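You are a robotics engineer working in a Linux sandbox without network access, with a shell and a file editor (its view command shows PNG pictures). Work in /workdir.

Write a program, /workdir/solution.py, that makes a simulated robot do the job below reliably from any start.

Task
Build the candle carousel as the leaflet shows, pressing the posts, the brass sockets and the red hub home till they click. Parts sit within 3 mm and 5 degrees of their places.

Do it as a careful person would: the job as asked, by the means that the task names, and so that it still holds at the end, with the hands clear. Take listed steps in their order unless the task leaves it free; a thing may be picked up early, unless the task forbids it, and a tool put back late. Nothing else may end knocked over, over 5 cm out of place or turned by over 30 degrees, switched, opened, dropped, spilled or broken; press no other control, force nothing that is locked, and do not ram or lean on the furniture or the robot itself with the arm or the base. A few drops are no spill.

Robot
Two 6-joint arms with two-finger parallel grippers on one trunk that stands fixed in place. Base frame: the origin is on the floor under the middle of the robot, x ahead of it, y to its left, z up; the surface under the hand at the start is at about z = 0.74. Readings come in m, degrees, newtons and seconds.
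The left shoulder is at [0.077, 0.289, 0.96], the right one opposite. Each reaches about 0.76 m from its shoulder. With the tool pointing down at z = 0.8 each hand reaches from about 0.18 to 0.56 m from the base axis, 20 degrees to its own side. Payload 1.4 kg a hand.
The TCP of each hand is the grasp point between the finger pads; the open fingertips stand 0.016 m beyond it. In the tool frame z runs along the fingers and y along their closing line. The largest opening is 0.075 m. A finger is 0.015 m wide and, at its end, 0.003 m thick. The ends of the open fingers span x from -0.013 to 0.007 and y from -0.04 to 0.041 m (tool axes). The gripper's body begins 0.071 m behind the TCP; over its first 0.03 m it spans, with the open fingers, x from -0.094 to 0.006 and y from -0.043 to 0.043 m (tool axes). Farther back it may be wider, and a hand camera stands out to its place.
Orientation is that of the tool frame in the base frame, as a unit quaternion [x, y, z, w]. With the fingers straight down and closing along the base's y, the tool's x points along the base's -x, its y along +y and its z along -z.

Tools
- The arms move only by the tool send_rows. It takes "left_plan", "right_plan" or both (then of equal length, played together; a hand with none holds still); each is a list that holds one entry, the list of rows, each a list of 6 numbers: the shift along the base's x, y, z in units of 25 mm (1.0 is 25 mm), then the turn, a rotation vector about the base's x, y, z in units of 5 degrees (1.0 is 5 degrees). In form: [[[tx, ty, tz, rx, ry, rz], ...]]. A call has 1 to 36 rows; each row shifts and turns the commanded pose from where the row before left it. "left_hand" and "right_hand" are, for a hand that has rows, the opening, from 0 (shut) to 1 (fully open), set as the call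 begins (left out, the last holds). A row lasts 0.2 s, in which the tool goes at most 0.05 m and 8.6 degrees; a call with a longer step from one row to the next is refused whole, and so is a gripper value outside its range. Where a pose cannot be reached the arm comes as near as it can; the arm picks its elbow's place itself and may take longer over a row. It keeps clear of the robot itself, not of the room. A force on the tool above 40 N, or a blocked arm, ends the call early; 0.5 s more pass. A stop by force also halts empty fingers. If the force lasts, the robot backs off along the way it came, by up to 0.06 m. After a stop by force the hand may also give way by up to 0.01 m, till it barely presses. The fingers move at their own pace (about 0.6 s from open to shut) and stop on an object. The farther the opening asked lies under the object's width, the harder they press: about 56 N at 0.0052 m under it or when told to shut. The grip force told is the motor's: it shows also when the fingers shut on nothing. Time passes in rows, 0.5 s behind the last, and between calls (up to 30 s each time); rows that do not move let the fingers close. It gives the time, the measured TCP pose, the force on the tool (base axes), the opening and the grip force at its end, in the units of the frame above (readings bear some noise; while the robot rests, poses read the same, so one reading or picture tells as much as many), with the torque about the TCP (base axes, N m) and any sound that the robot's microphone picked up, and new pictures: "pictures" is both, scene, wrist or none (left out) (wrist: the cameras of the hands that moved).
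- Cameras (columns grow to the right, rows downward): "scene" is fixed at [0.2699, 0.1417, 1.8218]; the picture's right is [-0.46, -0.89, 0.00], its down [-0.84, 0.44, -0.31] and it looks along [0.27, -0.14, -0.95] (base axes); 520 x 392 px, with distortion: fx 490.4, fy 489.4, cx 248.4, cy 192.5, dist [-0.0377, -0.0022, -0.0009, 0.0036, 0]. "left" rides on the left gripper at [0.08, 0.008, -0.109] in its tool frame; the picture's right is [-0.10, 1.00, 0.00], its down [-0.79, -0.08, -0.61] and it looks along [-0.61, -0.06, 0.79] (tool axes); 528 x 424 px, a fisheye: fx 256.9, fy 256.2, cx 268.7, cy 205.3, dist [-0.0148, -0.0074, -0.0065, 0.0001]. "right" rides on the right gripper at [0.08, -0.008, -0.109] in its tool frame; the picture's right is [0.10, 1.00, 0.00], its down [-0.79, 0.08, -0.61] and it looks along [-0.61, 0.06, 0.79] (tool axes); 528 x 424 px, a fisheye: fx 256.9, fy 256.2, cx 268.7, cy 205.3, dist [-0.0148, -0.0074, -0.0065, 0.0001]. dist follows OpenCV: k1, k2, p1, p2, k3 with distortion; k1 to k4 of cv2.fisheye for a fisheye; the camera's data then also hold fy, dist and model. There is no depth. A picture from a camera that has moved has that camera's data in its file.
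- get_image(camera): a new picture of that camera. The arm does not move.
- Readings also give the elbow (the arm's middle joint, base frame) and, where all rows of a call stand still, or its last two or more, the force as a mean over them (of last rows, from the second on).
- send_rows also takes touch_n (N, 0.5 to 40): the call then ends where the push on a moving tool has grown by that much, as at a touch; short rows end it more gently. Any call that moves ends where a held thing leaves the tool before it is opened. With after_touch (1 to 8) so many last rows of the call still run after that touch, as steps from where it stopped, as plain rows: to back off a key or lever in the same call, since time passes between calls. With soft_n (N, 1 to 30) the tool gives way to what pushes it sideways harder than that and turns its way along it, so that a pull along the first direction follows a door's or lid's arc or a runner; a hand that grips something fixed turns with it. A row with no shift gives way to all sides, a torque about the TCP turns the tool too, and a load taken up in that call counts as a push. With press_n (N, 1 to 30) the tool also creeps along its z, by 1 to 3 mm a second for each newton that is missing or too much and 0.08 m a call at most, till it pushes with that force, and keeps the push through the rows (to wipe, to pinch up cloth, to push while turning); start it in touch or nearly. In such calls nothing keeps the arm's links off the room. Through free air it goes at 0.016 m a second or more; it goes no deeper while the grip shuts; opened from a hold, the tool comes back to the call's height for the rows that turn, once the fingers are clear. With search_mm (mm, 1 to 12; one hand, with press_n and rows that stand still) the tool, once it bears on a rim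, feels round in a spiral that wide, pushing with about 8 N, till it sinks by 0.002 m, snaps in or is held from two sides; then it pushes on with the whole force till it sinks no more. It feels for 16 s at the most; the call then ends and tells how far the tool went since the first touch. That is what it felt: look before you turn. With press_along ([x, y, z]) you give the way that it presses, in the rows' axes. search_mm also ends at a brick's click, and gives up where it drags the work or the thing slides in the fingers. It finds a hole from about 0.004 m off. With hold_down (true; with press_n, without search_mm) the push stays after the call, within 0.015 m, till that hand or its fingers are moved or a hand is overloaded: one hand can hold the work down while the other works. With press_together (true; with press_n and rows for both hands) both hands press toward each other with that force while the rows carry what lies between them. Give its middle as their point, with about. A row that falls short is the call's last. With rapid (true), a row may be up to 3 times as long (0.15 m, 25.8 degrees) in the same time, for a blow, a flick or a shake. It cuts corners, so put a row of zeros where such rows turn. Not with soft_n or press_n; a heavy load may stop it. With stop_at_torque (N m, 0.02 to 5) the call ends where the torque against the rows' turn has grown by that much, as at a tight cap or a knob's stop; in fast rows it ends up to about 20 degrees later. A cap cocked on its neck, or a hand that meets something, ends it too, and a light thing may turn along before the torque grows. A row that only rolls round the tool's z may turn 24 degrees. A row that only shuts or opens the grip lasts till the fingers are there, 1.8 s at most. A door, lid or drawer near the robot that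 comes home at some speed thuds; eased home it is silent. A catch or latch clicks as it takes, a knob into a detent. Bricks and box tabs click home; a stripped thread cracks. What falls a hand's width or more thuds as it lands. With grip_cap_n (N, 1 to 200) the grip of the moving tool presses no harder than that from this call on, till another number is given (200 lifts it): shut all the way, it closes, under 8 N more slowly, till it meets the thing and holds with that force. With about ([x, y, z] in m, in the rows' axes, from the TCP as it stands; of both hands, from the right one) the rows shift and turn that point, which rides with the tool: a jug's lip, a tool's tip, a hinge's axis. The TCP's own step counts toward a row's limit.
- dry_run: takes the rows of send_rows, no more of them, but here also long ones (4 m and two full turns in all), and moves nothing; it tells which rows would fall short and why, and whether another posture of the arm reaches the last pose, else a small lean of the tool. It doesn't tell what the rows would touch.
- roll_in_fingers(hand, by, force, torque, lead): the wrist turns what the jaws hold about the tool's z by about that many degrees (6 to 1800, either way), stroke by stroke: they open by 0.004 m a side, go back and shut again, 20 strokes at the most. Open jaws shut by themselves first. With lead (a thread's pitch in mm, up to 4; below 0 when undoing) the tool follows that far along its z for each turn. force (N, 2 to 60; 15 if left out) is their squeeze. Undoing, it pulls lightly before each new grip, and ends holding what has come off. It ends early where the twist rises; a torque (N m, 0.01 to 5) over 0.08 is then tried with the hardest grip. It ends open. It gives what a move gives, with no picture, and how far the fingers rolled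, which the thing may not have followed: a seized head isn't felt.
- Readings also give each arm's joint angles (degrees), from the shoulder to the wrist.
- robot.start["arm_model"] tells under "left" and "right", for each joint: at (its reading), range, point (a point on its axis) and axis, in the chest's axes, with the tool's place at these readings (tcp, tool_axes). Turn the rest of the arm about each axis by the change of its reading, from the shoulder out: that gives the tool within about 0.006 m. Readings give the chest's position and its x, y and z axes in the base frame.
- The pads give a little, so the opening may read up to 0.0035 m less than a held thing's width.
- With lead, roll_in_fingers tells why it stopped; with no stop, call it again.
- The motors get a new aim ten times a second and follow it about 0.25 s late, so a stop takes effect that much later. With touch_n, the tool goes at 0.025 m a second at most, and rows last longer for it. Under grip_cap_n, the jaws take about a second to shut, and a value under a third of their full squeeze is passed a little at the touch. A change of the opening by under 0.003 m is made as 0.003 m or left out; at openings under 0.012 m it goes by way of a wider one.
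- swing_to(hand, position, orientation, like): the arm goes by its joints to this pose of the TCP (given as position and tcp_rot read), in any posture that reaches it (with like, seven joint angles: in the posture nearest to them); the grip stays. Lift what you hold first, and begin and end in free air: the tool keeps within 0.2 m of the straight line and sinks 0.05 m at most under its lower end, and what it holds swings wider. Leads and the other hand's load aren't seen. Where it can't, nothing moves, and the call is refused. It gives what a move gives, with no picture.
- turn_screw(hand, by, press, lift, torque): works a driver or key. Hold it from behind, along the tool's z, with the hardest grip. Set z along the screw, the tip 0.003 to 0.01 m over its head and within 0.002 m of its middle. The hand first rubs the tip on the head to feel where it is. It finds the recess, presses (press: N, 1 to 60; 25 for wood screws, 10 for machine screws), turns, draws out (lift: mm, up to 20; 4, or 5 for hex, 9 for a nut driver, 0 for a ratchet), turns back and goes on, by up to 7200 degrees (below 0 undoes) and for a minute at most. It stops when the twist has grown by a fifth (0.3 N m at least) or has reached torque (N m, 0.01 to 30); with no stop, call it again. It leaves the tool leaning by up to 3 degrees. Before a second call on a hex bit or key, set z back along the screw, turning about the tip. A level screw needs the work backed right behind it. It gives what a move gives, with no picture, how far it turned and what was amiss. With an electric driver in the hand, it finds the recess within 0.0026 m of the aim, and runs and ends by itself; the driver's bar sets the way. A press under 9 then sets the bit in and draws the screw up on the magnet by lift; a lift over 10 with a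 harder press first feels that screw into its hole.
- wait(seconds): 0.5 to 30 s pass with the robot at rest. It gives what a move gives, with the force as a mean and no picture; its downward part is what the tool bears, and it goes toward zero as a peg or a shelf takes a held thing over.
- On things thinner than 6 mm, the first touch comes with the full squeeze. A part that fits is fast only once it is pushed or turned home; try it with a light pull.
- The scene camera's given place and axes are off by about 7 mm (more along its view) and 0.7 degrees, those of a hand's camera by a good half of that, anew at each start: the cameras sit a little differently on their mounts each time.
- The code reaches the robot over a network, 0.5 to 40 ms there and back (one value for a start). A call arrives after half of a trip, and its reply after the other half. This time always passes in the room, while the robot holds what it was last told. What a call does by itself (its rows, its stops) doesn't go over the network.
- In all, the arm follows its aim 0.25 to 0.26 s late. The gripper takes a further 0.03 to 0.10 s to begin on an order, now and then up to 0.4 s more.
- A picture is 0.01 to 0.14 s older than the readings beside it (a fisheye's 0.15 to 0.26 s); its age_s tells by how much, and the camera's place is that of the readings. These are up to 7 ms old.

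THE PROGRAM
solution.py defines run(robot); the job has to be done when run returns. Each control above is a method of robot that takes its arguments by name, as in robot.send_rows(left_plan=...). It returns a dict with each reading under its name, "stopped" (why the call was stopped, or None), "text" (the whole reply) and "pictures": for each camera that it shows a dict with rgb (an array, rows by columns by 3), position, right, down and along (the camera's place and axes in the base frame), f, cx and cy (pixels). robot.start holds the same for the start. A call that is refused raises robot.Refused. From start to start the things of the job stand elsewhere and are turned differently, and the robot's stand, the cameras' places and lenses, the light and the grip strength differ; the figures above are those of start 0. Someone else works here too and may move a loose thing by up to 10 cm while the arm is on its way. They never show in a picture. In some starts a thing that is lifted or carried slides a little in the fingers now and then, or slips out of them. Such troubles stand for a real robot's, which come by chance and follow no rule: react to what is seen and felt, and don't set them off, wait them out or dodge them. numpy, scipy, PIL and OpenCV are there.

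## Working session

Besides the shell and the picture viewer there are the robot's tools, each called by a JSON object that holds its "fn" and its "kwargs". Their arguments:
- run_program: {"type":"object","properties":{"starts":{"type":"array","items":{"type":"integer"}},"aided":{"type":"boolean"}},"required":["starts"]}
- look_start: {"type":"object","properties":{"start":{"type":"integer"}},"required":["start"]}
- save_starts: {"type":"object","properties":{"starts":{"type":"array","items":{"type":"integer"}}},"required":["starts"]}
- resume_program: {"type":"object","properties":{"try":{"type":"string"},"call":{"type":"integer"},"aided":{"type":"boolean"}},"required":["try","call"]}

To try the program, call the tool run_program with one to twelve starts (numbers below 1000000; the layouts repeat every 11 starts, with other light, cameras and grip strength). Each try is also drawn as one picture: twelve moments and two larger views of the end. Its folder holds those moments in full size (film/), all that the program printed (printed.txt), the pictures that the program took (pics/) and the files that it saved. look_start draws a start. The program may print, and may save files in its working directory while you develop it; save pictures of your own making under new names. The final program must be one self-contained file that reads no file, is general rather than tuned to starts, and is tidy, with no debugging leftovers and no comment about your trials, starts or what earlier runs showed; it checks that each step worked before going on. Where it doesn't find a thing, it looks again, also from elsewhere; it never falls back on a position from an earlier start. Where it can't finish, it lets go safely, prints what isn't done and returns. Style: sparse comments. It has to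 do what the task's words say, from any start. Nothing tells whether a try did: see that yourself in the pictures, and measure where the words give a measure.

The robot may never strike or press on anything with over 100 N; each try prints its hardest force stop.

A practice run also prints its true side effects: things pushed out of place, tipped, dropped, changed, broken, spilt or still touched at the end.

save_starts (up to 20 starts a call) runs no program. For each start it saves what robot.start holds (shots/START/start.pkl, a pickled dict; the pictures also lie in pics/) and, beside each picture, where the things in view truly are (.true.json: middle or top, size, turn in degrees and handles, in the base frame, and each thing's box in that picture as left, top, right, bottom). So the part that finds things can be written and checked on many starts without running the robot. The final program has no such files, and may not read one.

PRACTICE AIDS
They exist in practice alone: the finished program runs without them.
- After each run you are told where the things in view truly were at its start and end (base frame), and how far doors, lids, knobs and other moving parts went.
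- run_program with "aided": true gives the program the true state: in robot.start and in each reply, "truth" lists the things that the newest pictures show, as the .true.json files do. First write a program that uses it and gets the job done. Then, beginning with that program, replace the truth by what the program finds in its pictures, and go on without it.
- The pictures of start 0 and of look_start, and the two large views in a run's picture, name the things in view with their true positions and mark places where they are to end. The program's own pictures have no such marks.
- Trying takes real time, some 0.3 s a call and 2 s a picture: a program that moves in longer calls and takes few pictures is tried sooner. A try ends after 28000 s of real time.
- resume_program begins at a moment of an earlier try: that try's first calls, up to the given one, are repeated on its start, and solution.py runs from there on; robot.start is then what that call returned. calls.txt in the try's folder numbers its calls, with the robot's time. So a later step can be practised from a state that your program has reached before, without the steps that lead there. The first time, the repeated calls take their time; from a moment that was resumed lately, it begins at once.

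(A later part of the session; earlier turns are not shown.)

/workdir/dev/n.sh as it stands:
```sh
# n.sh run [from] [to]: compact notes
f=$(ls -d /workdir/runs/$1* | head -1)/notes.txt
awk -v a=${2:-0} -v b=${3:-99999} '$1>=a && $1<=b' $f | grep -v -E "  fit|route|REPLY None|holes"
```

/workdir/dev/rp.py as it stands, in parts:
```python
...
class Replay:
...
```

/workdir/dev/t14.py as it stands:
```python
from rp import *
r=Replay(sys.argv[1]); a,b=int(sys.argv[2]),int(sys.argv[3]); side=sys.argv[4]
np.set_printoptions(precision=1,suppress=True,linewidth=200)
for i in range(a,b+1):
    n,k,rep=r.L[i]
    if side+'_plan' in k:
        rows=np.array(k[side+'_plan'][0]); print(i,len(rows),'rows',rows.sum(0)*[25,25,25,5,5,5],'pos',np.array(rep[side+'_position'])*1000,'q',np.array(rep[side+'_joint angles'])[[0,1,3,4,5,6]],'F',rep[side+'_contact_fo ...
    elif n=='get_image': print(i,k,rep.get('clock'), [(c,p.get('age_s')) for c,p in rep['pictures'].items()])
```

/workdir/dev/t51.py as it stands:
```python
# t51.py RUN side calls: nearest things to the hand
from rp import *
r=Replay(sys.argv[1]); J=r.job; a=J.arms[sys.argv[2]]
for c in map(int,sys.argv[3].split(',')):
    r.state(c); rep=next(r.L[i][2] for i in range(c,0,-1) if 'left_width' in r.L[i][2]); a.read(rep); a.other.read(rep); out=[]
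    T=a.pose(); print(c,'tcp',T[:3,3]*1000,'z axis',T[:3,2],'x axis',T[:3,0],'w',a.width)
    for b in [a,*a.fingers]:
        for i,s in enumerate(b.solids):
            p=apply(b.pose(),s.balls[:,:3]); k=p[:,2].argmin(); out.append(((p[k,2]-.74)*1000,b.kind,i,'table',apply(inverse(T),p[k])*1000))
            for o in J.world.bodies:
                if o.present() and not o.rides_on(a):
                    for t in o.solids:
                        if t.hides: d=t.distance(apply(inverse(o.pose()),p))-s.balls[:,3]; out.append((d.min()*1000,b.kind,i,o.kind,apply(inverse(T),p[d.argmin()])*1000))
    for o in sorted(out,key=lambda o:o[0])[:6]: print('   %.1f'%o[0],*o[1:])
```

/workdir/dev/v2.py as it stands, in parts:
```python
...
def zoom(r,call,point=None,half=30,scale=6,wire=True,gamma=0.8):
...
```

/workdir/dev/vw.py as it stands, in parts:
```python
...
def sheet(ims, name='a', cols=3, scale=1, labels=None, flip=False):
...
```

```bash
cd /workdir/dev; sh n.sh 033_start80 | awk '/STEP 8/{p=1} p' | cut -c1-190 | head -90; for s in 74 75 76 77 78 79 81 84; do echo $s; sh n.sh 033_start$s | grep -E "TROUBLE|discovered|turn over" | cut -c1-150; done
```

```text
425 STEP 8 socket cpu 202 wall 1063
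425 plan socket 17 11.2 9.57
425 withdraw [14.8 -4.8 12.5]
440 grip miss [-0.50 0.72 -0.49 -0.05 0.21 -0.06]
442 width 0.0192
444 in hand [-0.79 0.01 0.49 -0.22 0.02 0.00] 0.844
444 aim [8.1] -0.85
444 outlook left 2.73 60
446 withdraw [-0.0 0.0 20.0]
456 hover [1.3 -1.1 -1.8 0.8 -0.8 -0.2] 2.01
459 hover [-1.8 -1.0 -2.7 0.2 -0.1 0.3] 1.01
461 aligned [-0.08 -0.31 0.70 0.46 -0.53 0.12] -1.59
462 dip [-0.3 -0.6 2.2 0.4 -0.4 0.1]
463 wiggle [-0.5 -0.8 2.7 0.3 -0.4 0.1]
464 push 19 [409.2 41.0 789.5] False
464 pushed [0.2 -0.2 5.5 0.5 -0.6 0.1]
465 down [0.8 0.2 -3.4 -0.0 -0.0 0.1]
466 push 19 [408.7 40.6 788.5] False
467 push 25 [408.3 40.1 786.1] True
467 seated [0.8 0.4 -1.7 0.1 -0.1 0.1] [0.6 -0.1 0.7 -0.7 -1.8 -0.0]
472 placed socket [-0.3 0.1 1.3 0.4 -3.3 0.0] 0.811 [410.8 44.4 764.0]
472 STEP 9 socket cpu 221 wall 1195
472 plan socket 18 11 9.18
472 withdraw [-33.9 -16.4 13.5]
485 grip miss [-0.80 0.36 -0.61 -0.52 0.28 -0.18]
487 width 0.0192
489 in hand [-0.08 -0.18 0.21 -0.58 -0.76 -0.01] 0.776
489 aim [9.4] -0.859
489 outlook left 2.84 59
490 withdraw [-0.0 0.0 20.0]
498 hover [-5.6 0.1 -6.0 0.2 0.6 0.4] 2.82
504 hover [-1.8 -0.7 -4.3 -0.0 0.0 -0.1] 0.454
504 aligned [0.42 -0.02 0.70 0.21 -0.65 -0.09] -3.62
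505 dip [0.9 0.1 1.7 0.2 -0.8 -0.1]
506 wiggle [0.7 0.0 2.0 0.3 -0.8 -0.1]
507 push 19 [403.7 -107.8 789.8] False
507 pushed [1.7 2.9 5.2 1.0 -1.2 0.4]
508 down [2.5 0.4 -3.5 -0.5 -0.7 -0.0]
509 push 19 [403.2 -106.4 788.9] False
510 push 25 [403.5 -107.7 788.5] False
511 push 30 [403.5 -108.0 788.2] False
512 push 35 [403.8 -109.3 786.9] False
512 seated [1.4 3.9 -2.5 0.2 -1.0 0.3] [-1.1 -0.1 0.5 -1.3 -1.8 -0.1]
512 TROUBLE the socket does not go home fit_part insert bring_home
518 withdraw [-11.0 -15.0 46.4]
519 aim [7.5] -0.849
519 outlook left 3.62 60
521 TROUBLE the base is not where it was insert look look
524 find base 0.442 [0.42 -0.06 0.74] 0.706 [0.867 0.545 0.699 0.741 0.868 0.769 0.713]
525 shifted base 0.323 0.684
525 shifted tray 0.328 0.584
526 withdraw [-11.2 14.8 7.4]
527 withdraw [-42.3 -2.3 26.5]
528 aim [-5.6] -0.849
528 outlook left 2.96 44
530 TROUBLE the base is not where it was insert look look
533 find base 0.385 [0.38 -0.09 0.74] 0.804 [0.908 0.636 0.793 0.891 0.851]
535 withdraw [-16.9 0.8 10.6]
536 withdraw [-33.1 -7.3 21.2]
537 aim [-9.7] -0.849
537 aim [10.6] -0.849
537 outlook left 1.8 5
547 hover [-6.0 1.1 -8.4 0.5 1.3 -0.1] 2.49
551 hover [-2.1 1.3 -4.4 0.8 1.0 0.2] 1.04
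552 aligned [-0.27 0.05 0.70 0.62 0.42 -0.03] -4.09
553 dip [0.8 -0.6 3.4 0.6 0.1 -0.1]
554 push 8 [514.8 -359.3 784.5] False
554 pushed [6.0 -1.7 6.8 0.3 -1.3 -0.1]
555 down [4.5 -2.1 -0.0 -0.0 -1.1 -0.1]
555 seated [4.5 -2.1 -0.0 -0.0 -1.1 -0.1] [2.6 -0.4 1.5 -2.2 -4.7 -0.1]
560 placed socket [0.02 -0.07 1.01 -0.70 -0.68 -0.00] 0.744 [520.0 -360.0 760.5]
560 draw [84.6 80.8 0.0] 10 socket 8.95
560 withdraw [-7.4 0.7 18.6]
575 grip miss [0.81 0.39 0.44 -0.47 -0.52 -0.04]
577 width 0.0196
583 TROUBLE the base is not where it was draw_base drag look
588 withdraw [-16.9 1.4 10.6]
589 withdraw [-4.0 0.3 -0.0]
610 find base 0.387 [0.40 -0.04 0.74] 0.397 [0.831 0.594 0.155 0.0751 0.0232 0.131 0.0649]
610 TROUBLE not found: base persist recover survey
613 find base 0.388 [0.40 -0.04 0.74] 0.397 [0.829 0.606 0.158 0.0766 0.0246 0.131 0.0623 0.0095]
634 find base 0.388 [0.40 -0.04 0.74] 0.405 [0.83 0.596 0.127 0.0606 0.0112 0.188 0.0231 0.00609]
634 TROUBLE not found: base persist recover survey
637 find base 0.388 [0.40 -0.04 0.74] 0.393 [0.829 0.588 0.15 0.0692 0.024 0.104 0.0554 0.00898]
658 find base 0.388 [0.40 -0.04 0.74] 0.394 [0.829 0.584 0.153 0.0761 0.0256 0.124 0.0665 0.00815]
658 TROUBLE not found: base persist recover survey
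661 find base 0.388 [0.40 -0.04 0.74] 0.395 [0.829 0.583 0.157 0.0733 0.0257 0.11 0.059 0.00699]
682 find base 0.388 [0.40 -0.04 0.74] 0.394 [0.83 0.57 0.155 0.073 0.0261 0.119 0.06 0.00686]
682 TROUBLE not found: base persist recover survey
685 find base 0.388 [0.40 -0.04 0.74] 0.403 [0.829 0.576 0.126 0.0673 0.0102 0.2 0.0363 0.00904]
74
75
76
77
142 discovered True 7.84 table [395.5 -231.3 747.9] [0.96 0.28 -0.02]
148 discovered True 10.4 table [395.6 -230.2 749.6] [0.96 0.28 -0.02]
148 turn over right 4.45 5 4 0.000817
174 discovered True 8.69 table [416.6 -480.5 748.4] [0.50 0.87 -0.02]
181 discovered True 10.5 table [415.8 -480.4 749.3] [0.50 0.87 -0.02]
181 turn over right 4.95 5 4 0
214 discovered True 6.49 table [447.5 -487.6 747.0] [-0.01 1.00 0.00]
222 discovered True 11.2 table [446.7 -487.6 749.5] [-0.00 1.00 -0.01]
544 TROUBLE stopped in row 6 (right hand): the held thing left the tool; the commanded pose is now the measured one follow _sd send
555 discovered True 3.88 tray [533.6 -388.1 760.4] [0.00 0.00 1.00]
563 discovered True 7.84 tray [532.8 -387.4 760.6] [-0.02 -0.00 1.00]
628 TROUBLE stopped in row 8 (right hand): the held thing left the tool; the commanded pose is now the measured one follow _sd send
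639 discovered True 4.14 tray [532.4 -437.0 759.7] [-0.00 -0.00 1.00]
646 discovered True 9.66 tray [532.5 -436.8 760.7] [-0.03 -0.02 1.00]
78
79
493 TROUBLE the socket does not go home fit_part insert bring_home
563 TROUBLE the candle does not go home fit_part insert bring_home
589 TROUBLE the candle does not go home fit_part insert bring_home
660 TROUBLE the candle does not go home fit_part insert bring_home
681 TROUBLE the candle does not go home fit_part insert bring_home
693 TROUBLE the tray is not where it was line_up look look
707 TROUBLE the tray is not where it was line_up look look
724 discovered True 4.04 table [412.6 -453.7 746.7] [0.16 0.99 -0.01]
731 discovered True 8.99 table [412.0 -452.7 745.6] [0.17 0.98 -0.01]
81
84
```

```bash
cd /workdir/dev; python3 t14.py 033_start80 500 584 right | cut -c1-200 | grep -v camera; sh n.sh 033_start79 455 800 | cut -c1-150
```

```text
500 3 rows [ 0.1 -0.3  0.4  0.1  0.1  0. ] pos [ 402.8 -104.5  804.8] q [ 17.3  24.7 143.1 -38.7  52.8 -26.4] F [1.4, 0.8, -1.5] t 908.2 
501 3 rows [ 0.2 -0.4  0.1 -0.  -0.1 -0.1] pos [ 403.  -104.4  804.9] q [ 17.3  24.7 143.1 -38.8  52.8 -26.4] F [0.1, 0.5, -0.8] t 909.3 
502 3 rows [-0.1  0.  -0.1 -0.   0.   0. ] pos [ 403.1 -104.6  805. ] q [ 17.2  24.7 143.1 -38.8  52.8 -26.4] F [0.6, 0.1, -1.3] t 910.4 
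503 3 rows [ 0.2 -0.2  0.2  0.  -0.  -0. ] pos [ 403.7 -104.4  805.2] q [ 17.2  24.7 143.1 -38.9  52.8 -26.4] F [0.1, 1.1, -1.4] t 911.6 
505 7 rows [ -8.1  -2.5 -19.2  -0.9   2.9  -0. ] pos [ 401.6 -105.3  799.9] q [ 17.2  25.6 143.1 -39.   52.8 -26.4] F [-2.3, -2.2, 5.3] t 914.4 
506 18 rows [ 4.8  1.3 10.8 -0.3 -1.9  0.9] pos [ 401.7 -105.   799.4] q [ 17.3  25.7 143.  -39.   52.9 -26.4] F [-0.4, 0.0, -0.8] t 918.6 
507 16 rows [ 1.2  0.6  2.1  0.  -0.4  0. ] pos [ 401.1 -108.   795.9] q [ 17.2  25.9 143.  -38.3  53.8 -26.6] F [-0.6, -0.6, -1.6] t 922.3 
508 11 rows [ -8.9   0.9 -17.6   1.2   1.    0.4] pos [ 400.1 -106.6  794.5] q [ 16.7  27.2 143.9 -42.   52.  -25.9] F [-3.6, -4.5, 9.8] t 925.1 
509 16 rows [ 7.3 -2.5 12.7 -0.3 -1.1 -0.5] pos [ 400.4 -107.   795.3] q [ 16.7  27.  143.9 -41.8  52.  -26. ] F [0.3, -0.3, -0.1] t 928.8 
510 21 rows [ 0.3 -0.4  0.8 -0.  -0.1 -0. ] pos [ 400.9 -108.5  794.8] q [ 16.5  27.  143.8 -41.4  52.1 -26.3] F [-1.0, -1.1, 0.0] t 933.6 
511 25 rows [ 0.5 -1.5 -0.5 -0.2  0.  -0.1] pos [ 401.  -108.9  794.4] q [ 16.5  27.  143.7 -41.   52.1 -26.4] F [-1.3, -1.4, 0.1] t 939.2 
512 28 rows [ 0.1 -0.4 -0.4 -0.1  0.2 -0. ] pos [ 400.9 -109.3  793. ] q [ 16.7  27.  143.5 -40.4  52.7 -26.6] F [0.5, 0.0, 0.2] t 945.5 
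514 1 rows [-0.2 -0.2 -1.4 -0.6  0.2 -0.1] pos [ 400.8 -109.3  793. ] q [ 16.7  27.  143.5 -40.4  52.7 -26.7] F [-0.7, 1.3, -0.9] t 947.0 
518 6 rows [ 5.1  1.3 29.6  0.3 -0.8  0. ] pos [ 394.4 -113.3  800.7] q [ 16.7  23.1 143.2 -33.2  53.6 -26.7] F [1.5, 0.9, -9.9] t 952.8 
519 8 rows [-18.3 -20.5  35.2  -1.1   2.1   0.3] pos [ 369.3 -137.1  826.5] q [ 14.3  11.4 144.6 -16.2  53.5 -29.6] F [0.6, 2.5, -10.0] t 955.7 
520 6 rows [-16.2  16.5 -27.    2.7  -0.9   1.4] pos [ 356.7 -130.3  810.6] q [ 15.8  14.  149.3 -25.9  53.5 -27.5] F [-1.0, -3.7, -0.7] t 960.8 
523 2 rows [-15.6 -16.7 -18.3  -3.9   5.3  -2.4] pos [ 356.2 -131.5  810.1] q [ 15.7  14.  149.5 -25.9  53.6 -27.5] F [2.8, 0.2, -4.0] t 966.8 
528 8 rows [-52.8  -6.6  20.6  -1.2   2.3  -1.1] pos [ 307. -141.  826.] q [ 18.   -0.6 158.3 -19.2  57.  -25.4] F [6.1, 0.9, -9.0] t 981.7 
529 6 rows [27.1 -0.1  8.2  5.7 -9.3 13.7] pos [ 318.7 -137.3  837.4] q [ 11.3   4.2 154.9 -18.4  40.  -41.5] F [-6.9, 1.6, -0.2] t 986.3 
532 1 rows [-10.4   0.1  -1.1   0.3   1.8  -0.1] pos [ 318.7 -136.8  838.3] q [ 11.3   4.2 154.8 -18.3  39.8 -41.6] F [-0.4, 0.2, -1.4] t 991.5 
537 8 rows [-43.6  -8.4  17.5  -0.3   1.8   0.1] pos [ 284.4 -143.4  858.9] q [ 11.3  -9.7 160.1  -9.5  39.6 -41.5] F [4.3, 0.9, -3.2] t 1004.5 
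540 20 rows [-22.9 -89.2 104.   -2.    7.   -3.7] pos [ 252.5 -233.1  954.2] q [-14.5 -18.9 134.6  65.1  34.3 -78.7] F [1.1, 1.0, -3.2] t 1023.8 
541 27 rows [ 276.2 -131.  -124.1  -13.   -21.4  -72.2] pos [ 521.9 -362.9  837.7] q [ -9.   25.  132.9 -38.1  86.   -1.9] F [-3.9, -1.0, 2.5] t 1029.7 
543 4 rows [ -1.1  -0.1 -21.6  -0.1   1.2   1.3] pos [ 520.8 -362.7  816. ] q [ -9.   29.  132.8 -40.9  85.9  -1.9] F [-4.0, 0.7, 2.9] t 1031.6 
545 5 rows [  1.5  -0.9 -10.5  -0.8   0.5   0.5] pos [ 522.3 -363.7  805.5] q [ -9.1  31.4 132.4 -42.6  85.8  -2.4] F [-4.5, 0.9, 3.5] t 1033.9 
548 3 rows [-7.3  2.2  2.   0.8  1.  -0.4] pos [ 522.2 -363.2  805.4] q [ -9.   31.2 132.2 -42.   85.9  -2.4] F [0.5, -0.4, -1.6] t 1036.4 
549 3 rows [-0.2 -0.  -0.1 -0.1  0.3 -0.1] pos [ 521.  -363.1  804.4] q [ -9.   31.2 132.2 -41.6  86.1  -2.4] F [-0.6, -0.7, -1.8] t 1037.5 
550 3 rows [-0.8  0.2 -0.6 -0.   0.3 -0.1] pos [ 519.3 -363.3  802.3] q [ -8.9  31.2 132.2 -41.   86.3  -2.4] F [-0.3, -0.9, -2.7] t 1038.6 
552 3 rows [-0.2  1.4 -0.5  0.2  0.1  0.4] pos [ 519.5 -362.4  802.7] q [ -9.   31.2 132.2 -41.   85.9  -2.4] F [0.7, -0.5, -2.1] t 1040.3 
553 7 rows [ -8.4   0.9 -22.5   0.4   2.9  -0.1] pos [ 517.1 -362.   795.3] q [ -8.9  32.1 132.2 -41.1  86.   -2.4] F [-1.7, -0.4, 2.5] t 1042.3 
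554 10 rows [ 6.1 -0.9 15.4 -0.4 -2.  -0. ] pos [ 512.4 -361.6  791.5] q [ -9.   32.  132.2 -39.4  86.   -2.4] F [-0.6, -0.8, -1.8] t 1044.8 
555 7 rows [  6.7  -3.3 -11.    1.9  -1.   -0.3] pos [ 513.8 -363.5  788.1] q [ -9.3  33.1 132.  -40.6  85.7  -1.9] F [-8.6, 2.2, 8.5] t 1046.8 
556 1 rows [-10.    1.8   3.7  -1.2   2.1  -0.1] pos [ 514.  -362.7  788.6] q [ -9.1  32.9 132.  -40.4  85.9  -2. ] F [-2.5, 1.0, 2.5] t 1047.5 
557 1 rows [ 0.  0.  0.  0. -0.  0.] pos [ 514.1 -362.5  788.7] q [ -9.1  32.9 132.  -40.4  85.9  -2. ] F [0.3, 0.5, -1.4] t 1048.2 
558 7 rows [ 5.6 -0.  45.8 -0.3 -1.   0.1] pos [ 517.1 -362.7  824.2] q [ -9.1  26.1 131.  -33.3  85.9  -2. ] F [-0.5, -0.2, -4.6] t 1050.2 
561 4 rows [-18.    2.4   9.1   0.2   1.6  -0. ] pos [ 511.7 -361.6  845.5] q [ -9.1  21.3 132.  -29.9  85.9  -2. ] F [4.3, -1.8, -3.7] t 1058.2 
562 1 rows [10.1 -0.5  2.4 -0.3 -1.6  0.1] pos [ 511.7 -361.5  845.1] q [ -9.1  21.3 132.  -29.9  85.9  -2. ] F [0.3, -0.9, 0.2] t 1058.9 
563 1 rows [ 0.  0.  0.  0. -0.  0.] pos [ 511.7 -361.5  845.1] q [ -9.1  21.3 132.  -29.9  85.9  -2. ] F [-0.3, -0.5, -1.4] t 1059.6 
566 15 rows [-140.8  229.   178.4    1.3   -2.    23.9] pos [ 377.8 -130.2 1024. ] q [ 31.4 -21.1 130.   11.8  98.8   6.6] F [3.4, -0.4, -1.6] t 1075.9 
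567 10 rows [-111.4  147.4  -41.7    1.2    0.    17. ] pos [264.4  14.8 997.4] q [ 64.9 -15.  132.2   4.7 112.4  16.5] F [1.1, -0.9, 3.2] t 1078.5 
568 8 rows [ 62.   26.  -95.   -0.8  -0.1   2. ] pos [326.3  42.1 902.6] q [ 56.8   7.9 135.7 -23.1 105.4  11.5] F [-0.6, 1.0, 3.0] t 1080.6 
570 14 rows [ -0.8 -54.6 -82.1   0.   -0.2   0.1] pos [327.3 -10.5 818.6] q [ 50.5  20.2 151.2 -51.9  99.8   8. ] F [-0.7, 0.8, 3.3] t 1084.7 
572 8 rows [  5.8  10.8 -12.7   1.8  -1.   -2.3] pos [327.7  -8.3 798.5] q [ 51.   26.6 150.9 -58.  100.9   8.9] F [-1.2, -2.7, 4.0] t 1087.6 
574 4 rows [-4.3 -4.7 -1.5 -0.8  1.1  1.2] pos [322.9 -11.9 790.2] q [ 51.   27.5 151.4 -57.9 100.2   8.9] F [0.4, -0.2, -1.0] t 1090.5 
575 3 rows [-0.3 -0.8 -1.3 -0.   0.1  0. ] pos [324.9 -11.3 792.5] q [ 50.8  27.5 151.4 -58.5 100.1   8.9] F [-0.3, 1.7, -1.6] t 1091.6 
576 1 rows [ 0.7 -1.1  0.1  0.2 -0.1 -0.1] pos [325.1 -11.4 792.6] q [ 50.7  27.4 151.4 -58.5 100.    8.9] F [0.7, 0.5, -2.4] t 1092.3 
577 1 rows [ 0.  0.  0.  0. -0. -0.] pos [325.5 -11.6 792.9] q [ 50.7  27.4 151.4 -58.5 100.2   8.8] F [0.4, -0.8, 0.0] t 1093.2 
578 28 rows [79.6 75.8  1.8  0.2 -1.5 11.2] pos [400.1  51.5 793.6] q [ 45.4  36.9 127.2 -44.1  88.7   0.6] F [-8.4, -8.2, 6.2] t 1099.5 
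579 1 rows [ -3.9 -12.8   0.5  -1.5   0.4  -2.5] pos [400.4  51.  793.9] q [ 45.4  36.8 127.2 -44.   88.7   0.7] F [-3.7, -2.1, 3.6] t 1100.2 
580 1 rows [ 0.3 -0.5  0.3  0.   0.1 -0.1] pos [400.6  50.8 794. ] q [ 45.4  36.8 127.3 -44.   88.7   0.7] F [-1.0, -1.1, 2.2] t 1100.9 
581 1 rows [ 0.  0.  0.  0. -0. -0.] pos [398.8  53.4 794.9] q [ 45.6  36.8 127.3 -44.2  88.3   0.6] F [0.0, -0.1, -0.4] t 1101.8 
582 7 rows [ 2.8  5.3 47.1  1.  -0.8  0.4] pos [399.5  54.2 828.3] q [ 45.6  30.4 127.  -37.9  88.3   0.6] F [1.0, 0.1, -4.6] t 1103.8 
465 grip miss [0.35 0.04 0.27 -0.10 0.04 -0.02]
467 width 0.0192
469 in hand [-0.74 0.37 0.48 0.12 0.34 0.02] 0.86
469 aim [7.7] -0.851
469 outlook left 2.8 60
471 withdraw [-3.1 10.3 16.8]
480 hover [-2.5 -2.1 -7.4 -0.2 0.3 -0.1] 1.63
483 hover [-4.2 -0.3 -6.7 -0.7 1.1 0.3] 1.05
485 aligned [0.19 -0.20 0.70 -0.59 -0.05 0.08] -6.64
486 dip [0.66 -0.12 1.01 -0.57 -0.12 0.07]
487 wiggle [0.6 -0.2 2.8 -0.5 -0.2 0.1]
488 push 19 [404.4 -120.4 788.1] False
488 pushed [1.0 1.2 5.3 -0.2 -0.5 0.4]
489 down [-0.5 -2.1 -4.0 -0.6 0.2 -0.1]
490 push 19 [406.0 -117.6 787.6] False
491 push 25 [406.1 -117.6 787.8] False
492 push 30 [406.2 -117.7 788.0] False
493 push 35 [406.5 -119.0 787.1] False
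493 seated [-1.3 -0.1 -4.2 0.0 -0.1 0.4] [-0.4 0.2 1.0 -1.2 -1.6 0.1]
493 TROUBLE the socket does not go home fit_part insert bring_home
499 withdraw [-21.6 0.0 33.7]
500 aim [6.4] -0.83
500 outlook left 3.56 52
507 hover [-2.3 -1.1 -4.6 0.9 -0.5 -0.2] 0.635
507 aligned [0.05 -0.47 0.70 1.08 -1.20 -0.21] -3.94
508 dip [0.24 -1.40 1.12 0.88 -1.17 -0.45]
509 wiggle [0.4 -1.5 3.6 0.9 -1.2 -0.5]
510 down [0.9 -2.1 -6.0 -1.2 0.2 -0.4]
511 push 19 [404.6 -118.9 786.4] False
512 push 25 [404.5 -120.9 782.6] True
512 seated [-0.0 1.3 -2.1 -0.4 -0.1 0.6] [-1.4 0.8 2.9 0.5 1.4 0.1]
517 placed socket [0.17 0.29 0.58 0.29 -0.56 0.00] 0.849 [406.5 -114.8 762.9]
517 STEP 10 candle cpu 223 wall 1282
517 plan candle 21 20.8 19.5
517 withdraw [-25.4 0.2 15.9]
529 grip miss [-0.61 -0.19 -0.99 -0.18 0.14 0.06]
531 width 0.0126
533 in hand [-1.7 0.4 0.6 0.3 1.3 -0.0] 0.916
533 aim [19.5] -0.491
533 outlook left 2.55 51
536 withdraw [-0.0 0.0 20.0]
544 hover [-4.8 -4.2 -6.0 0.6 0.1 -0.1] 4.58
549 hover [-1.1 0.6 -1.3 2.1 -0.8 0.2] 1.2
553 hover [1.7 -0.6 -2.4 -0.4 -0.3 -0.2] 2.52
559 hover [-0.7 -0.1 -2.9 -0.1 0.0 -0.0] 0.32
559 aligned [0.15 0.27 0.70 0.01 -0.27 -0.04] -2.19
560 dip [1.8 1.0 5.2 0.2 -0.7 -0.0]
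561 down [0.3 0.4 -4.7 -0.0 -0.3 -0.0]
563 seated [-0.1 0.4 -5.8 -0.2 -0.2 -0.0] [-0.5 -0.2 -0.9 0.0 2.6 0.0]
563 TROUBLE the candle does not go home fit_part insert bring_home
569 withdraw [7.4 -5.0 17.9]
570 aim [19.2] -0.51
570 outlook left 3 47
577 hover [-1.6 -3.4 -6.2 -0.0 0.1 -0.3] 2.75
582 hover [-1.3 0.2 -3.6 1.1 0.0 -0.0] 0.736
584 aligned [0.39 0.02 0.70 1.00 -0.48 -0.08] -3.48
585 dip [2.7 0.9 1.6 1.1 -0.8 -0.1]
586 wiggle [1.0 0.7 7.8 1.2 -0.7 -0.0]
587 down [0.1 1.6 -7.3 -0.3 0.2 0.1]
589 seated [0.9 1.0 -6.6 -0.4 0.1 0.0] [-0.9 -0.1 -0.6 0.2 3.3 -0.1]
589 TROUBLE the candle does not go home fit_part insert bring_home
595 withdraw [-0.0 -0.0 40.0]
596 aim [20.8] -0.52
596 outlook left 0.941 1
596 withdraw [1.9 3.5 -0.0]
602 hover [-3.2 1.2 -7.1 -0.2 0.3 0.4] 0.965
607 aligned [-0.28 0.15 0.70 -0.55 -0.50 0.33] -6.55
608 dip [2.1 -0.2 6.2 -0.6 -1.1 0.3]
609 down [1.28 0.51 1.29 -0.30 -0.54 0.37]
609 seated [1.28 0.51 1.29 -0.30 -0.54 0.37] [-1.9 0.1 -0.2 0.3 3.4 -0.1]
614 placed candle [0.06 -0.19 0.20 0.21 0.78 0.00] 0.924 [587.8 -370.8 744.4]
614 plan candle 26 20.8 18.8
614 withdraw [-11.1 1.3 27.9]
628 grip miss [-0.15 0.01 1.34 -0.25 0.19 0.11]
630 width 0.0126
632 in hand [-1.23 -0.22 0.87 -0.38 0.53 0.01] 0.913
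632 aim [18.8] -0.623
632 outlook left 2.73 35
632 withdraw [-0.0 0.0 20.0]
640 hover [-3.7 -3.0 -4.8 1.0 0.2 0.1] 3.32
645 hover [-1.6 0.7 -2.9 2.3 -0.5 0.4] 1.36
648 hover [-0.6 -1.1 -3.3 2.2 -0.8 0.2] 1.11
650 hover [-1.6 0.6 -3.1 2.7 -0.8 0.4] 1.31
654 hover [-2.3 -2.7 -7.0 -0.2 0.4 -0.0] 2.05
656 aligned [-0.21 -0.08 0.70 0.52 -0.35 0.21] -5.02
657 dip [1.5 0.7 5.9 0.7 -0.9 0.2]
658 down [1.0 -0.4 -5.5 -1.1 -0.7 -0.1]
660 seated [0.4 0.1 -7.2 -1.3 -0.8 -0.1] [0.9 -0.8 -0.2 -0.1 2.1 -0.1]
660 TROUBLE the candle does not go home fit_part insert bring_home
666 withdraw [16.1 -7.7 35.8]
667 aim [18.7] -0.645
667 outlook left 2.66 58
674 hover [-4.0 -1.3 -8.4 -0.2 0.5 0.0] 1.46
676 hover [-2.3 -0.8 -8.0 -0.0 0.1 0.0] 0.262
676 aligned [0.17 -0.02 0.70 0.21 -0.74 0.03] -7.33
677 dip [0.3 0.1 1.9 0.2 -0.8 0.0]
678 wiggle [0.1 1.8 7.4 0.7 -1.1 0.3]
679 down [1.4 -0.7 -6.5 -0.3 -0.6 -0.1]
681 seated [0.6 1.0 -6.9 -0.3 -0.8 0.0] [-0.2 -0.2 -0.2 0.3 3.0 -0.0]
681 TROUBLE the candle does not go home fit_part insert bring_home
687 withdraw [16.1 -7.9 35.8]
688 aim [20.8] -0.658
688 outlook left 1.02 1
693 TROUBLE the tray is not where it was line_up look look
696 find tray 0.418 [0.55 -0.32 0.74] 0.622 [0.599]
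699 withdraw [-0.0 0.0 30.0]
700 aim [20.8] -0.661
700 outlook left 1.29 4
707 TROUBLE the tray is not where it was line_up look look
712 find tray 0.576 [0.57 -0.37 0.74] 0.91 [0.899 0.913 0.918]
712 withdraw [-0.0 0.0 30.0]
724 guess tray [590.2 -370.4 748.7] [0.03 -0.02 1.00] [0.02 0.76 0.08] [28.4 26.7 9.0]
724 guess socket [552.0 -49.9 764.5] [-0.01 -0.15 0.99] [0.11 0.00 0.00] [32.5 0.0 0.0]
724 guess table [596.5 -420.2 747.3] [-0.09 0.03 0.99] [0.91 0.72 0.89] [33.2 14.4 5.6]
724 guess table [598.1 -419.0 746.9] [-0.11 0.04 0.99] [0.91 0.74 0.90] [34.3 15.3 5.3]
724 guess table [602.1 -468.5 753.2] [-0.14 0.09 0.99] [0.88 0.47 0.84] [31.9 12.8 6.9]
724 guess table [594.9 -418.8 755.0] [-0.00 0.40 0.92] [0.22 0.91 0.26] [32.0 17.1 4.5]
724 guess table [601.6 -469.3 753.1] [-0.14 0.11 0.98] [0.88 0.46 0.86] [32.7 13.6 6.9]
724 guess table [595.0 -418.5 746.1] [-0.00 -0.00 1.00] [0.84 0.84 0.91] [36.4 17.6 9.8]
724 guess table [421.0 -396.0 745.8] [-0.16 -0.99 -0.06] [0.89 0.72 0.00] [55.0 13.0 0.0]
724 guess table [415.7 -420.5 737.4] [0.01 -0.17 0.99] [0.81 0.24 0.00] [37.0 30.0 0.0]
724 guess table [411.5 -455.3 746.5] [0.16 0.99 -0.01] [0.92 0.66 0.00] [58.0 14.0 0.0]
724 guess table [589.5 -355.8 758.4] [0.04 0.06 1.00] [0.01 0.65 0.04] [44.0 32.9 9.0]
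724 guess table [412.5 -453.6 747.0] [0.16 0.99 -0.02] [0.92 0.66 0.00] [58.0 14.0 0.0]
724 guess table [422.9 -389.0 745.6] [-0.15 -0.99 0.07] [0.84 0.62 0.00] [58.0 15.0 0.0]
724 guess table [594.5 -392.0 757.7] [0.04 -0.99 0.10] [0.19 0.55 0.32] [39.7 6.4 12.1]
724 guess table [597.2 -467.9 767.8] [-0.10 0.99 -0.03] [0.29 0.00 0.48] [42.0 0.0 10.9]
724 guess table [412.6 -453.7 747.0] [0.16 0.99 -0.02] [0.92 0.65 0.00] [58.0 14.0 0.0]
724 guess table [421.3 -395.4 745.3] [-0.16 -0.99 -0.03] [0.89 0.64 0.00] [56.0 14.0 0.0]
724 guess table [417.4 -410.6 742.3] [-0.15 -0.99 0.03] [0.60 0.61 0.00] [55.0 14.0 0.0]
724 guess table [422.8 -387.4 744.9] [-0.16 -0.98 0.14] [0.83 0.53 0.00] [58.0 16.0 0.0]
724 guess table [411.6 -455.3 746.8] [0.16 0.99 -0.02] [0.92 0.65 0.00] [58.0 14.0 0.0]
724 guess table [405.5 -478.2 736.2] [0.16 0.98 0.08] [0.51 0.75 0.00] [54.0 11.0 0.0]
724 guess table [591.7 -467.1 764.3] [0.82 -0.57 -0.01] [0.91 0.20 0.33] [20.4 15.0 12.3]
724 guess table [655.9 -508.0 751.7] [-0.79 0.56 0.24] [0.92 0.09 0.03] [10.0 16.0 11.0]
724 guess table [591.2 -415.5 764.3] [0.17 -0.98 -0.05] [0.35 0.61 0.51] [30.3 4.5 8.2]
724 guess table [604.7 -475.9 756.7] [-0.22 0.97 0.12] [0.41 0.00 0.59] [26.3 0.0 8.6]
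724 guess table [412.7 -271.4 740.0] [0.00 -0.00 1.00] [0.00 0.00 0.00] [0.0 0.0 6.0]
724 guess table [555.0 -291.6 771.1] [-0.71 0.69 -0.14] [0.00 0.02 0.00] [0.0 36.0 0.0]
724 guess table [506.1 -243.1 760.5] [0.69 -0.72 0.11] [0.00 0.02 0.00] [0.0 32.0 0.0]
724 guess tray [590.3 -370.6 748.9] [0.03 -0.01 1.00] [0.01 0.78 0.07] [30.3 28.1 9.0]
724 guess socket [551.3 -49.4 763.5] [-0.01 -0.15 0.99] [0.14 0.00 0.00] [31.4 0.0 0.0]
724 guess table [411.5 -455.2 746.7] [0.16 0.99 -0.01] [0.92 0.65 0.00] [58.0 14.0 0.0]
724 guess table [412.7 -453.6 746.8] [0.16 0.99 -0.01] [0.92 0.65 0.00] [58.0 14.0 0.0]
724 guess table [412.6 -453.7 746.7] [0.16 0.99 -0.01] [0.92 0.66 0.00] [58.0 14.0 0.0]
724 guess table [411.5 -455.2 746.8] [0.16 0.99 -0.02] [0.92 0.65 0.00] [58.0 14.0 0.0]
724 guess table [420.8 -395.7 744.6] [-0.16 -0.99 -0.06] [0.88 0.68 0.00] [55.0 13.0 0.0]
724 guess table [421.1 -395.4 745.0] [-0.16 -0.99 -0.04] [0.88 0.66 0.00] [55.0 13.9 0.0]
724 guess table [422.7 -391.0 746.0] [-0.16 -0.99 0.01] [0.84 0.60 0.00] [57.0 14.0 0.0]
724 guess table [600.6 -469.0 749.7] [-0.08 0.05 1.00] [0.90 0.65 0.89] [28.5 8.7 7.6]
724 discovered True 4.04 table [412.6 -453.7 746.7] [0.16 0.99 -0.01]
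724 outlook right 6.21 60
726 outlook right 6.66 60
728 outlook right 5.54 60
731 guess table [412.3 -452.9 745.3] [0.17 0.99 -0.01] [0.92 0.91 0.91] [87.0 80.0 43.0]
731 guess table [412.2 -453.0 745.4] [0.17 0.99 -0.01] [0.92 0.92 0.90] [88.0 80.0 43.0]
731 guess table [422.8 -390.9 744.3] [-0.17 -0.99 0.01] [0.91 0.84 0.83] [43.8 80.0 87.0]
731 guess table [424.0 -395.3 739.6] [-0.28 0.06 0.96] [0.36 0.15 0.28] [76.2 86.0 47.9]
731 guess table [418.1 -418.2 738.9] [-0.15 -0.10 0.98] [0.14 0.39 0.21] [95.8 70.0 73.0]
731 guess table [416.2 -423.7 747.5] [0.17 0.98 -0.01] [0.41 0.41 0.45] [69.0 86.5 57.0]
731 guess table [420.7 -376.7 758.5] [-0.12 -0.98 -0.13] [0.60 0.57 0.16] [41.3 85.0 87.0]
731 guess table [407.8 -452.4 746.0] [0.93 0.36 -0.04] [0.25 0.13 0.19] [63.5 74.1 67.0]
731 guess table [468.1 -432.4 740.9] [-0.95 -0.32 0.06] [0.16 0.27 0.17] [70.3 56.9 66.0]
731 guess table [420.4 -389.7 745.6] [0.48 -0.88 0.04] [0.21 0.16 0.13] [85.2 78.0 48.6]
731 guess table [412.1 -452.7 745.6] [0.17 0.98 -0.01] [0.87 0.92 0.89] [83.9 81.0 44.2]
731 guess table [412.0 -452.7 745.6] [0.17 0.98 -0.01] [0.87 0.92 0.89] [84.0 81.0 44.0]
731 guess table [422.4 -391.7 744.6] [-0.17 -0.99 0.01] [0.91 0.84 0.82] [42.7 79.0 87.0]
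731 guess table [421.6 -381.9 747.6] [-0.16 -0.99 -0.02] [0.91 0.65 0.60] [44.6 84.8 83.9]
731 guess table [415.9 -426.8 747.0] [0.18 0.98 -0.02] [0.45 0.46 0.47] [72.0 86.6 56.1]
731 guess table [423.5 -396.2 740.4] [-0.26 0.08 0.96] [0.37 0.28 0.17] [77.0 44.9 86.0]
731 guess table [418.6 -418.0 739.0] [-0.19 -0.11 0.98] [0.15 0.39 0.25] [90.9 68.0 73.1]
731 guess table [468.5 -432.2 741.1] [-0.95 -0.32 0.07] [0.29 0.16 0.16] [57.5 70.4 66.0]
731 discovered True 8.99 table [412.0 -452.7 745.6] [0.17 0.98 -0.01]
731 plan candle 68 1.95 17.6
731 plan candle 26 20.8 18.8
731 plan candle 29 2.1 20.8
741 grip miss [0.17 -0.23 0.06 0.22 -0.08 0.12]
743 width 0.0126
745 in hand [-0.62 -0.32 0.02 -0.11 -0.46 -0.04] 0.918
745 aim [17.8] -0.86
745 outlook left 2.2 49
754 hover [-2.8 -2.4 -4.4 -0.6 0.1 0.2] 2.49
759 hover [-0.5 -0.4 -1.8 -0.7 -0.8 0.6] 0.45
759 aligned [0.11 -0.30 0.70 -0.70 -0.96 0.59] -1.12
760 dip [0.32 -0.24 1.15 -0.69 -0.98 0.60]
761 wiggle [0.6 3.2 13.7 0.6 -1.7 1.5]
762 down [1.1 1.8 1.2 0.2 -0.8 0.5]
762 seated [1.1 1.8 1.2 0.2 -0.8 0.5] [3.0 0.1 -0.4 0.4 -3.5 -0.0]
767 placed candle [-0.0 0.1 0.4 0.2 4.0 -0.0] 0.918 [552.9 -48.0 766.6]
767 STEP 11 candle cpu 379 wall 1996
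767 plan candle 35 20.8 20.8
767 withdraw [16.2 -7.7 35.8]
777 grip miss [0.68 -0.00 0.75 -0.12 -0.21 0.03]
779 width 0.0126
781 in hand [-3.3 0.8 -1.2 -0.0 0.5 -0.0] 0.911
781 aim [20.3] -0.831
781 outlook left 2.71 60
783 withdraw [-0.0 0.0 20.0]
792 hover [-4.4 -4.3 -5.4 -1.7 1.2 -0.0] 4.18
796 hover [0.06 -0.22 -1.02 -0.63 -0.25 0.00] 0.378
800 hover [-3.3 -2.6 -6.2 0.3 -0.4 -0.1] 1.99
```

```bash
cd /workdir/dev; cat v1.py; python3 v1.py 033_start80 503,515,516,517,521,523,524,530,532 1 3
```

```text
from rp import *
r=Replay(sys.argv[1]); calls=[int(c) for c in sys.argv[2].split(',')]; sc=float(sys.argv[3]) if len(sys.argv)>3 else 1.5
sheet([r.fitted(c,sc) for c in calls],cols=int(sys.argv[4]) if len(sys.argv)>4 else 2,flip=True,labels=calls)Traceback (most recent call last):
  File "/workdir/dev/v1.py", line 3, in <module>
    sheet([r.fitted(c,sc) for c in calls],cols=int(sys.argv[4]) if len(sys.argv)>4 else 2,flip=True,labels=calls)
           ~~~~~~~~^^^^^^
  File "/workdir/dev/rp.py", line 32, in fitted
    im=cv2.resize(s.rgb(call),None,fx=scale,fy=scale,interpolation=cv2.INTER_CUBIC)
                  ~~~~~^^^^^^
  File "/workdir/dev/rp.py", line 15, in rgb
    def rgb(s,call): return np.array(Image.open(s.files[call][1]).convert('RGB'))
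                                                ~~~~~~~^^^^^^
KeyError: 503
```

```bash
cd /workdir/dev; cat v2.py; python3 t14.py 033_start79 558 570 right | cut -c1-200; python3 t14.py 033_start79 484 499 right | cut -c1-200;  python3 t14.py 033_start80 513 518 right | cut -c1-100; python3 t51.py 033_start79 right 566,593
```

```text
from rp import *
def zoom(r,call,point=None,half=30,scale=6,wire=True,gamma=0.8):
    P=next(t for t in r.S if t[0]>=call)[4]; bodies=r.state(call,after=True); sh=r.shot(call); J=r.job
    if len(r.S[0])<10: J.world.P=P.astype(float); sh.match(bodies)
    held=[b for b in J.world.bodies if b.parent in J.arms.values() and b.kind in KINDS]
    if not held and point is None: point=J.world.focus
    p=point if point is not None else apply(held[0].pose(),UP*KINDS[held[0].kind].tip*0.3)
    if callable(p): p=p(J)
    uv=np.round(sh.project(p[None])[0][0]).astype(int)
    rgb=np.pad(r.rgb(call),((half,half),(half,half),(0,0))); uv=np.clip(uv,0,[527,423])
    im=rgb[uv[1]:uv[1]+2*half,uv[0]:uv[0]+2*half]
    im=cv2.resize(((im/255.)**gamma*255).astype(np.uint8),None,fx=scale,fy=scale,interpolation=cv2.INTER_CUBIC)
    o=sh.outline([b for b in J.world.bodies if b.solids and b.present() and b.kind not in('hand','finger','fence')],2.0)
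    if o is not None and wire:
        off,m=sh.edges(o); w=(m*np.exp(-0.5*(off/0.9)**2)).sum(0)
        for u,a,pl in zip(o['uv'],w,o['plain']):
            cv2.circle(im,tuple(int(v) for v in np.round((u-uv+half+0.5)*scale-0.5)),1,(0,255,255) if a>0.08 else (0,0,255) if pl else (255,0,255),-1)
    return im
if __name__=='__main__':
    r=Replay(sys.argv[1]); calls=[int(c) for c in sys.argv[2].split(',')]; half=int(sys.argv[3]) if len(sys.argv)>3 else 30
    sheet([zoom(r,c,half=half,scale=180/half) for c in calls],cols=4,flip=True,labels=calls)
558 3 rows [ 0.2 -0.3 -0.   0.   0.  -0.1] pos [549.7 -58.6 847.9] q [ 20.7  48.6  69.9  32.8  62.5 -37.1] F [-2.2, 0.0, -1.4] t 1018.7 
559 {'camera': 'right'} None [('right', 0.222)]
560 6 rows [ -6.1  -2.7 -28.2  -1.1   2.9   0.1] pos [548.2 -58.6 840.6] q [ 20.7  49.4  70.   32.6  62.6 -37.1] F [-3.4, -0.6, 2.1] t 1021.8 
561 7 rows [  0.3   1.9 -13.6   0.4  -1.3   0.1] pos [549.2 -58.2 835.6] q [ 20.7  49.6  71.   30.9  62.5 -37. ] F [2.0, -0.7, 7.3] t 1023.7 
562 18 rows [ 4.2  0.4 23.7 -0.2 -1.   1.3] pos [549.2 -58.4 836.6] q [ 20.6  49.5  71.   31.   62.3 -37. ] F [1.8, 0.1, 3.1] t 1027.9 
563 18 rows [-0.  -0.2  1.  -0.5 -0.1  1.4] pos [549.3 -58.8 836.6] q [ 20.5  49.6  71.   31.   62.2 -37. ] F [-1.9, 0.1, 0.8] t 1032.1 
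565 1 rows [ 1.4 -0.   5.7  0.4 -0.5 -0. ] pos [549.7 -59.1 836.9] q [ 20.5  49.5  71.   31.   62.1 -37. ] F [-1.5, 1.2, 0.4] t 1033.6 
566 {'camera': 'scene'} None [('scene', 0.035)]
567 {'camera': 'left'} None [('left', 0.202)]
568 {'camera': 'right'} None [('right', 0.227)]
569 6 rows [ 2.1  1.6 43.3  0.5 -1.7  0.1] pos [548.  -58.7 859.7] q [ 20.6  47.5  69.3  34.5  62.2 -37.1] F [-0.9, -0.7, -2.9] t 1039.2 
570 4 rows [  1.3  -9.4 -15.5  -0.5   3.4   0.9] pos [555.2 -65.5 879.1] q [ 19.5  47.8  64.3  39.6  61.4 -38.1] F [-9.2, -1.2, -0.8] t 1040.9 
484 3 rows [-0.9  1.   0.5  0.4  0.2  0.3] pos [ 406.4 -115.   804.8] q [ 16.1  23.9 143.2 -37.4  54.5 -24.2] F [-0.2, 1.2, -2.0] t 869.2 
485 3 rows [ 0.4 -0.6  0.  -0.2 -0.1 -0.1] pos [ 406.9 -115.5  804.5] q [ 16.2  23.9 143.2 -37.4  54.9 -24.2] F [-0.8, 0.0, -1.9] t 870.4 
486 8 rows [ -9.6  -2.4 -21.5  -1.    3.3   0.1] pos [ 403.4 -116.1  797.2] q [ 16.1  25.1 143.2 -37.5  54.8 -24.2] F [-3.9, -1.8, 7.5] t 872.5 
487 18 rows [ 4.8  1.8 11.6 -0.2 -1.9  1. ] pos [ 403.7 -116.4  795.5] q [ 16.   25.5 143.1 -37.7  54.7 -24.2] F [-1.6, 0.5, 0.0] t 876.8 
488 16 rows [ 1.4  0.   0.9  0.1 -0.3 -0. ] pos [ 403.3 -117.2  792.7] q [ 16.2  25.8 143.1 -37.7  55.4 -24.2] F [-1.8, -0.2, 0.4] t 880.5 
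489 5 rows [ -0.6   3.4 -14.7  -1.   -1.    1.1] pos [ 403.7 -112.9  791.7] q [ 16.6  26.8 143.1 -39.4  54.8 -24.2] F [-6.0, -4.2, 9.8] t 882.1 
490 16 rows [ 0.6  0.1 10.9  1.   0.5 -0.6] pos [ 404.8 -115.2  792.3] q [ 16.2  26.7 143.1 -39.3  54.6 -24.2] F [-4.3, -1.2, 2.7] t 885.8 
491 21 rows [ 1.1 -2.3  0.6  0.1  0.  -0.3] pos [ 404.9 -115.2  792.4] q [ 16.2  26.6 143.  -39.1  54.6 -24.2] F [-3.3, -1.2, 2.0] t 890.6 
492 25 rows [ 0.1 -0.   0.1 -0.   0.1 -0. ] pos [ 404.7 -114.7  792.4] q [ 16.4  26.5 142.9 -38.7  54.9 -24.1] F [0.6, -0.8, 0.7] t 896.1 
493 30 rows [-0.2  0.5 -0.  -0.2  0.2 -0.1] pos [ 404.7 -115.2  791.4] q [ 16.6  26.4 142.8 -38.1  55.8 -24.2] F [1.5, 2.8, -2.2] t 902.7 
495 1 rows [ 0.1 -0.5 -0.9 -0.7  0.1 -0.3] pos [ 404.7 -115.   791.5] q [ 16.6  26.4 142.8 -38.2  55.8 -24.1] F [0.7, 1.1, -1.3] t 904.1 
496 {'camera': 'scene'} None [('scene', 0.03)]
497 {'camera': 'left'} None [('left', 0.198)]
498 {'camera': 'right'} None [('right', 0.206)]
499 4 rows [-0.9 -0.9 14.9  0.   0.3 -0.1] pos [ 402.8 -115.8  799.2] q [ 16.6  24.  142.8 -35.2  55.7 -24.2] F [1.7, 1.4, -4.9] t 908.9 
514 1 rows [-0.2 -0.2 -1.4 -0.6  0.2 -0.1] pos [ 400.8 -109.3  793. ] q [ 16.7  27.  143.5 -40.4  52
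515 {'camera': 'scene'} None [('scene', 0.025)]
516 {'camera': 'left'} None [('left', 0.234)]
517 {'camera': 'right'} None [('right', 0.162)]
518 6 rows [ 5.1  1.3 29.6  0.3 -0.8  0. ] pos [ 394.4 -113.3  800.7] q [ 16.7  23.1 143.2 -33.2  53
566 tcp [550.13 -62.45 830.03] z axis [ 0.21  0.57 -0.79] x axis [-0.33 -0.72 -0.61] w 0.0126
   14.7 hand 0 bar [   6.   43. -101.]
   27.8 hand 0 post [   6.   43. -101.]
   28.1 finger 1 tree [  7.   14.9 -10.8]
   28.3 hand 0 post [   6.   43. -101.]
   28.8 finger 0 tree [ 7.  12.8 -3. ]
   32.5 finger 2 bar [  7.   30.3 -71. ]
593 tcp [549.43 -64.37 830.16] z axis [ 0.13  0.62 -0.78] x axis [-0.18 -0.76 -0.63] w 0.0126
   21.1 hand 0 bar [   6.   43. -101.]
   27.4 hand 0 post [  6.   43.  -93.5]
   29.2 finger 0 tree [-2.  12.8 -3. ]
   29.2 finger 1 tree [-2.  12.8 -3. ]
   30.4 hand 0 post [   6.   43. -101.]
   33.1 finger 0 socket [ 7.  -9.3 16. ]
```

```bash
cd /workdir/dev; cat > /tmp/a.py <<'E'
from v2 import *
r=Replay('033_start79'); r2=Replay('033_start80')
ims=[zoom(r,c,half=45,scale=4) for c in (558+1,567,568,593)]+[zoom(r,c,half=30,scale=6) for c in (497,498)]+[zoom(r2,c,half=30,scale=6) for c in (516,517)]
sheet(ims,cols=4,flip=True,labels=[559,567,568,593,497,498,516,517])
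E
PYTHONPATH=.:$PYTHONPATH python3 /tmp/a.py
```

```text
(no output)
```

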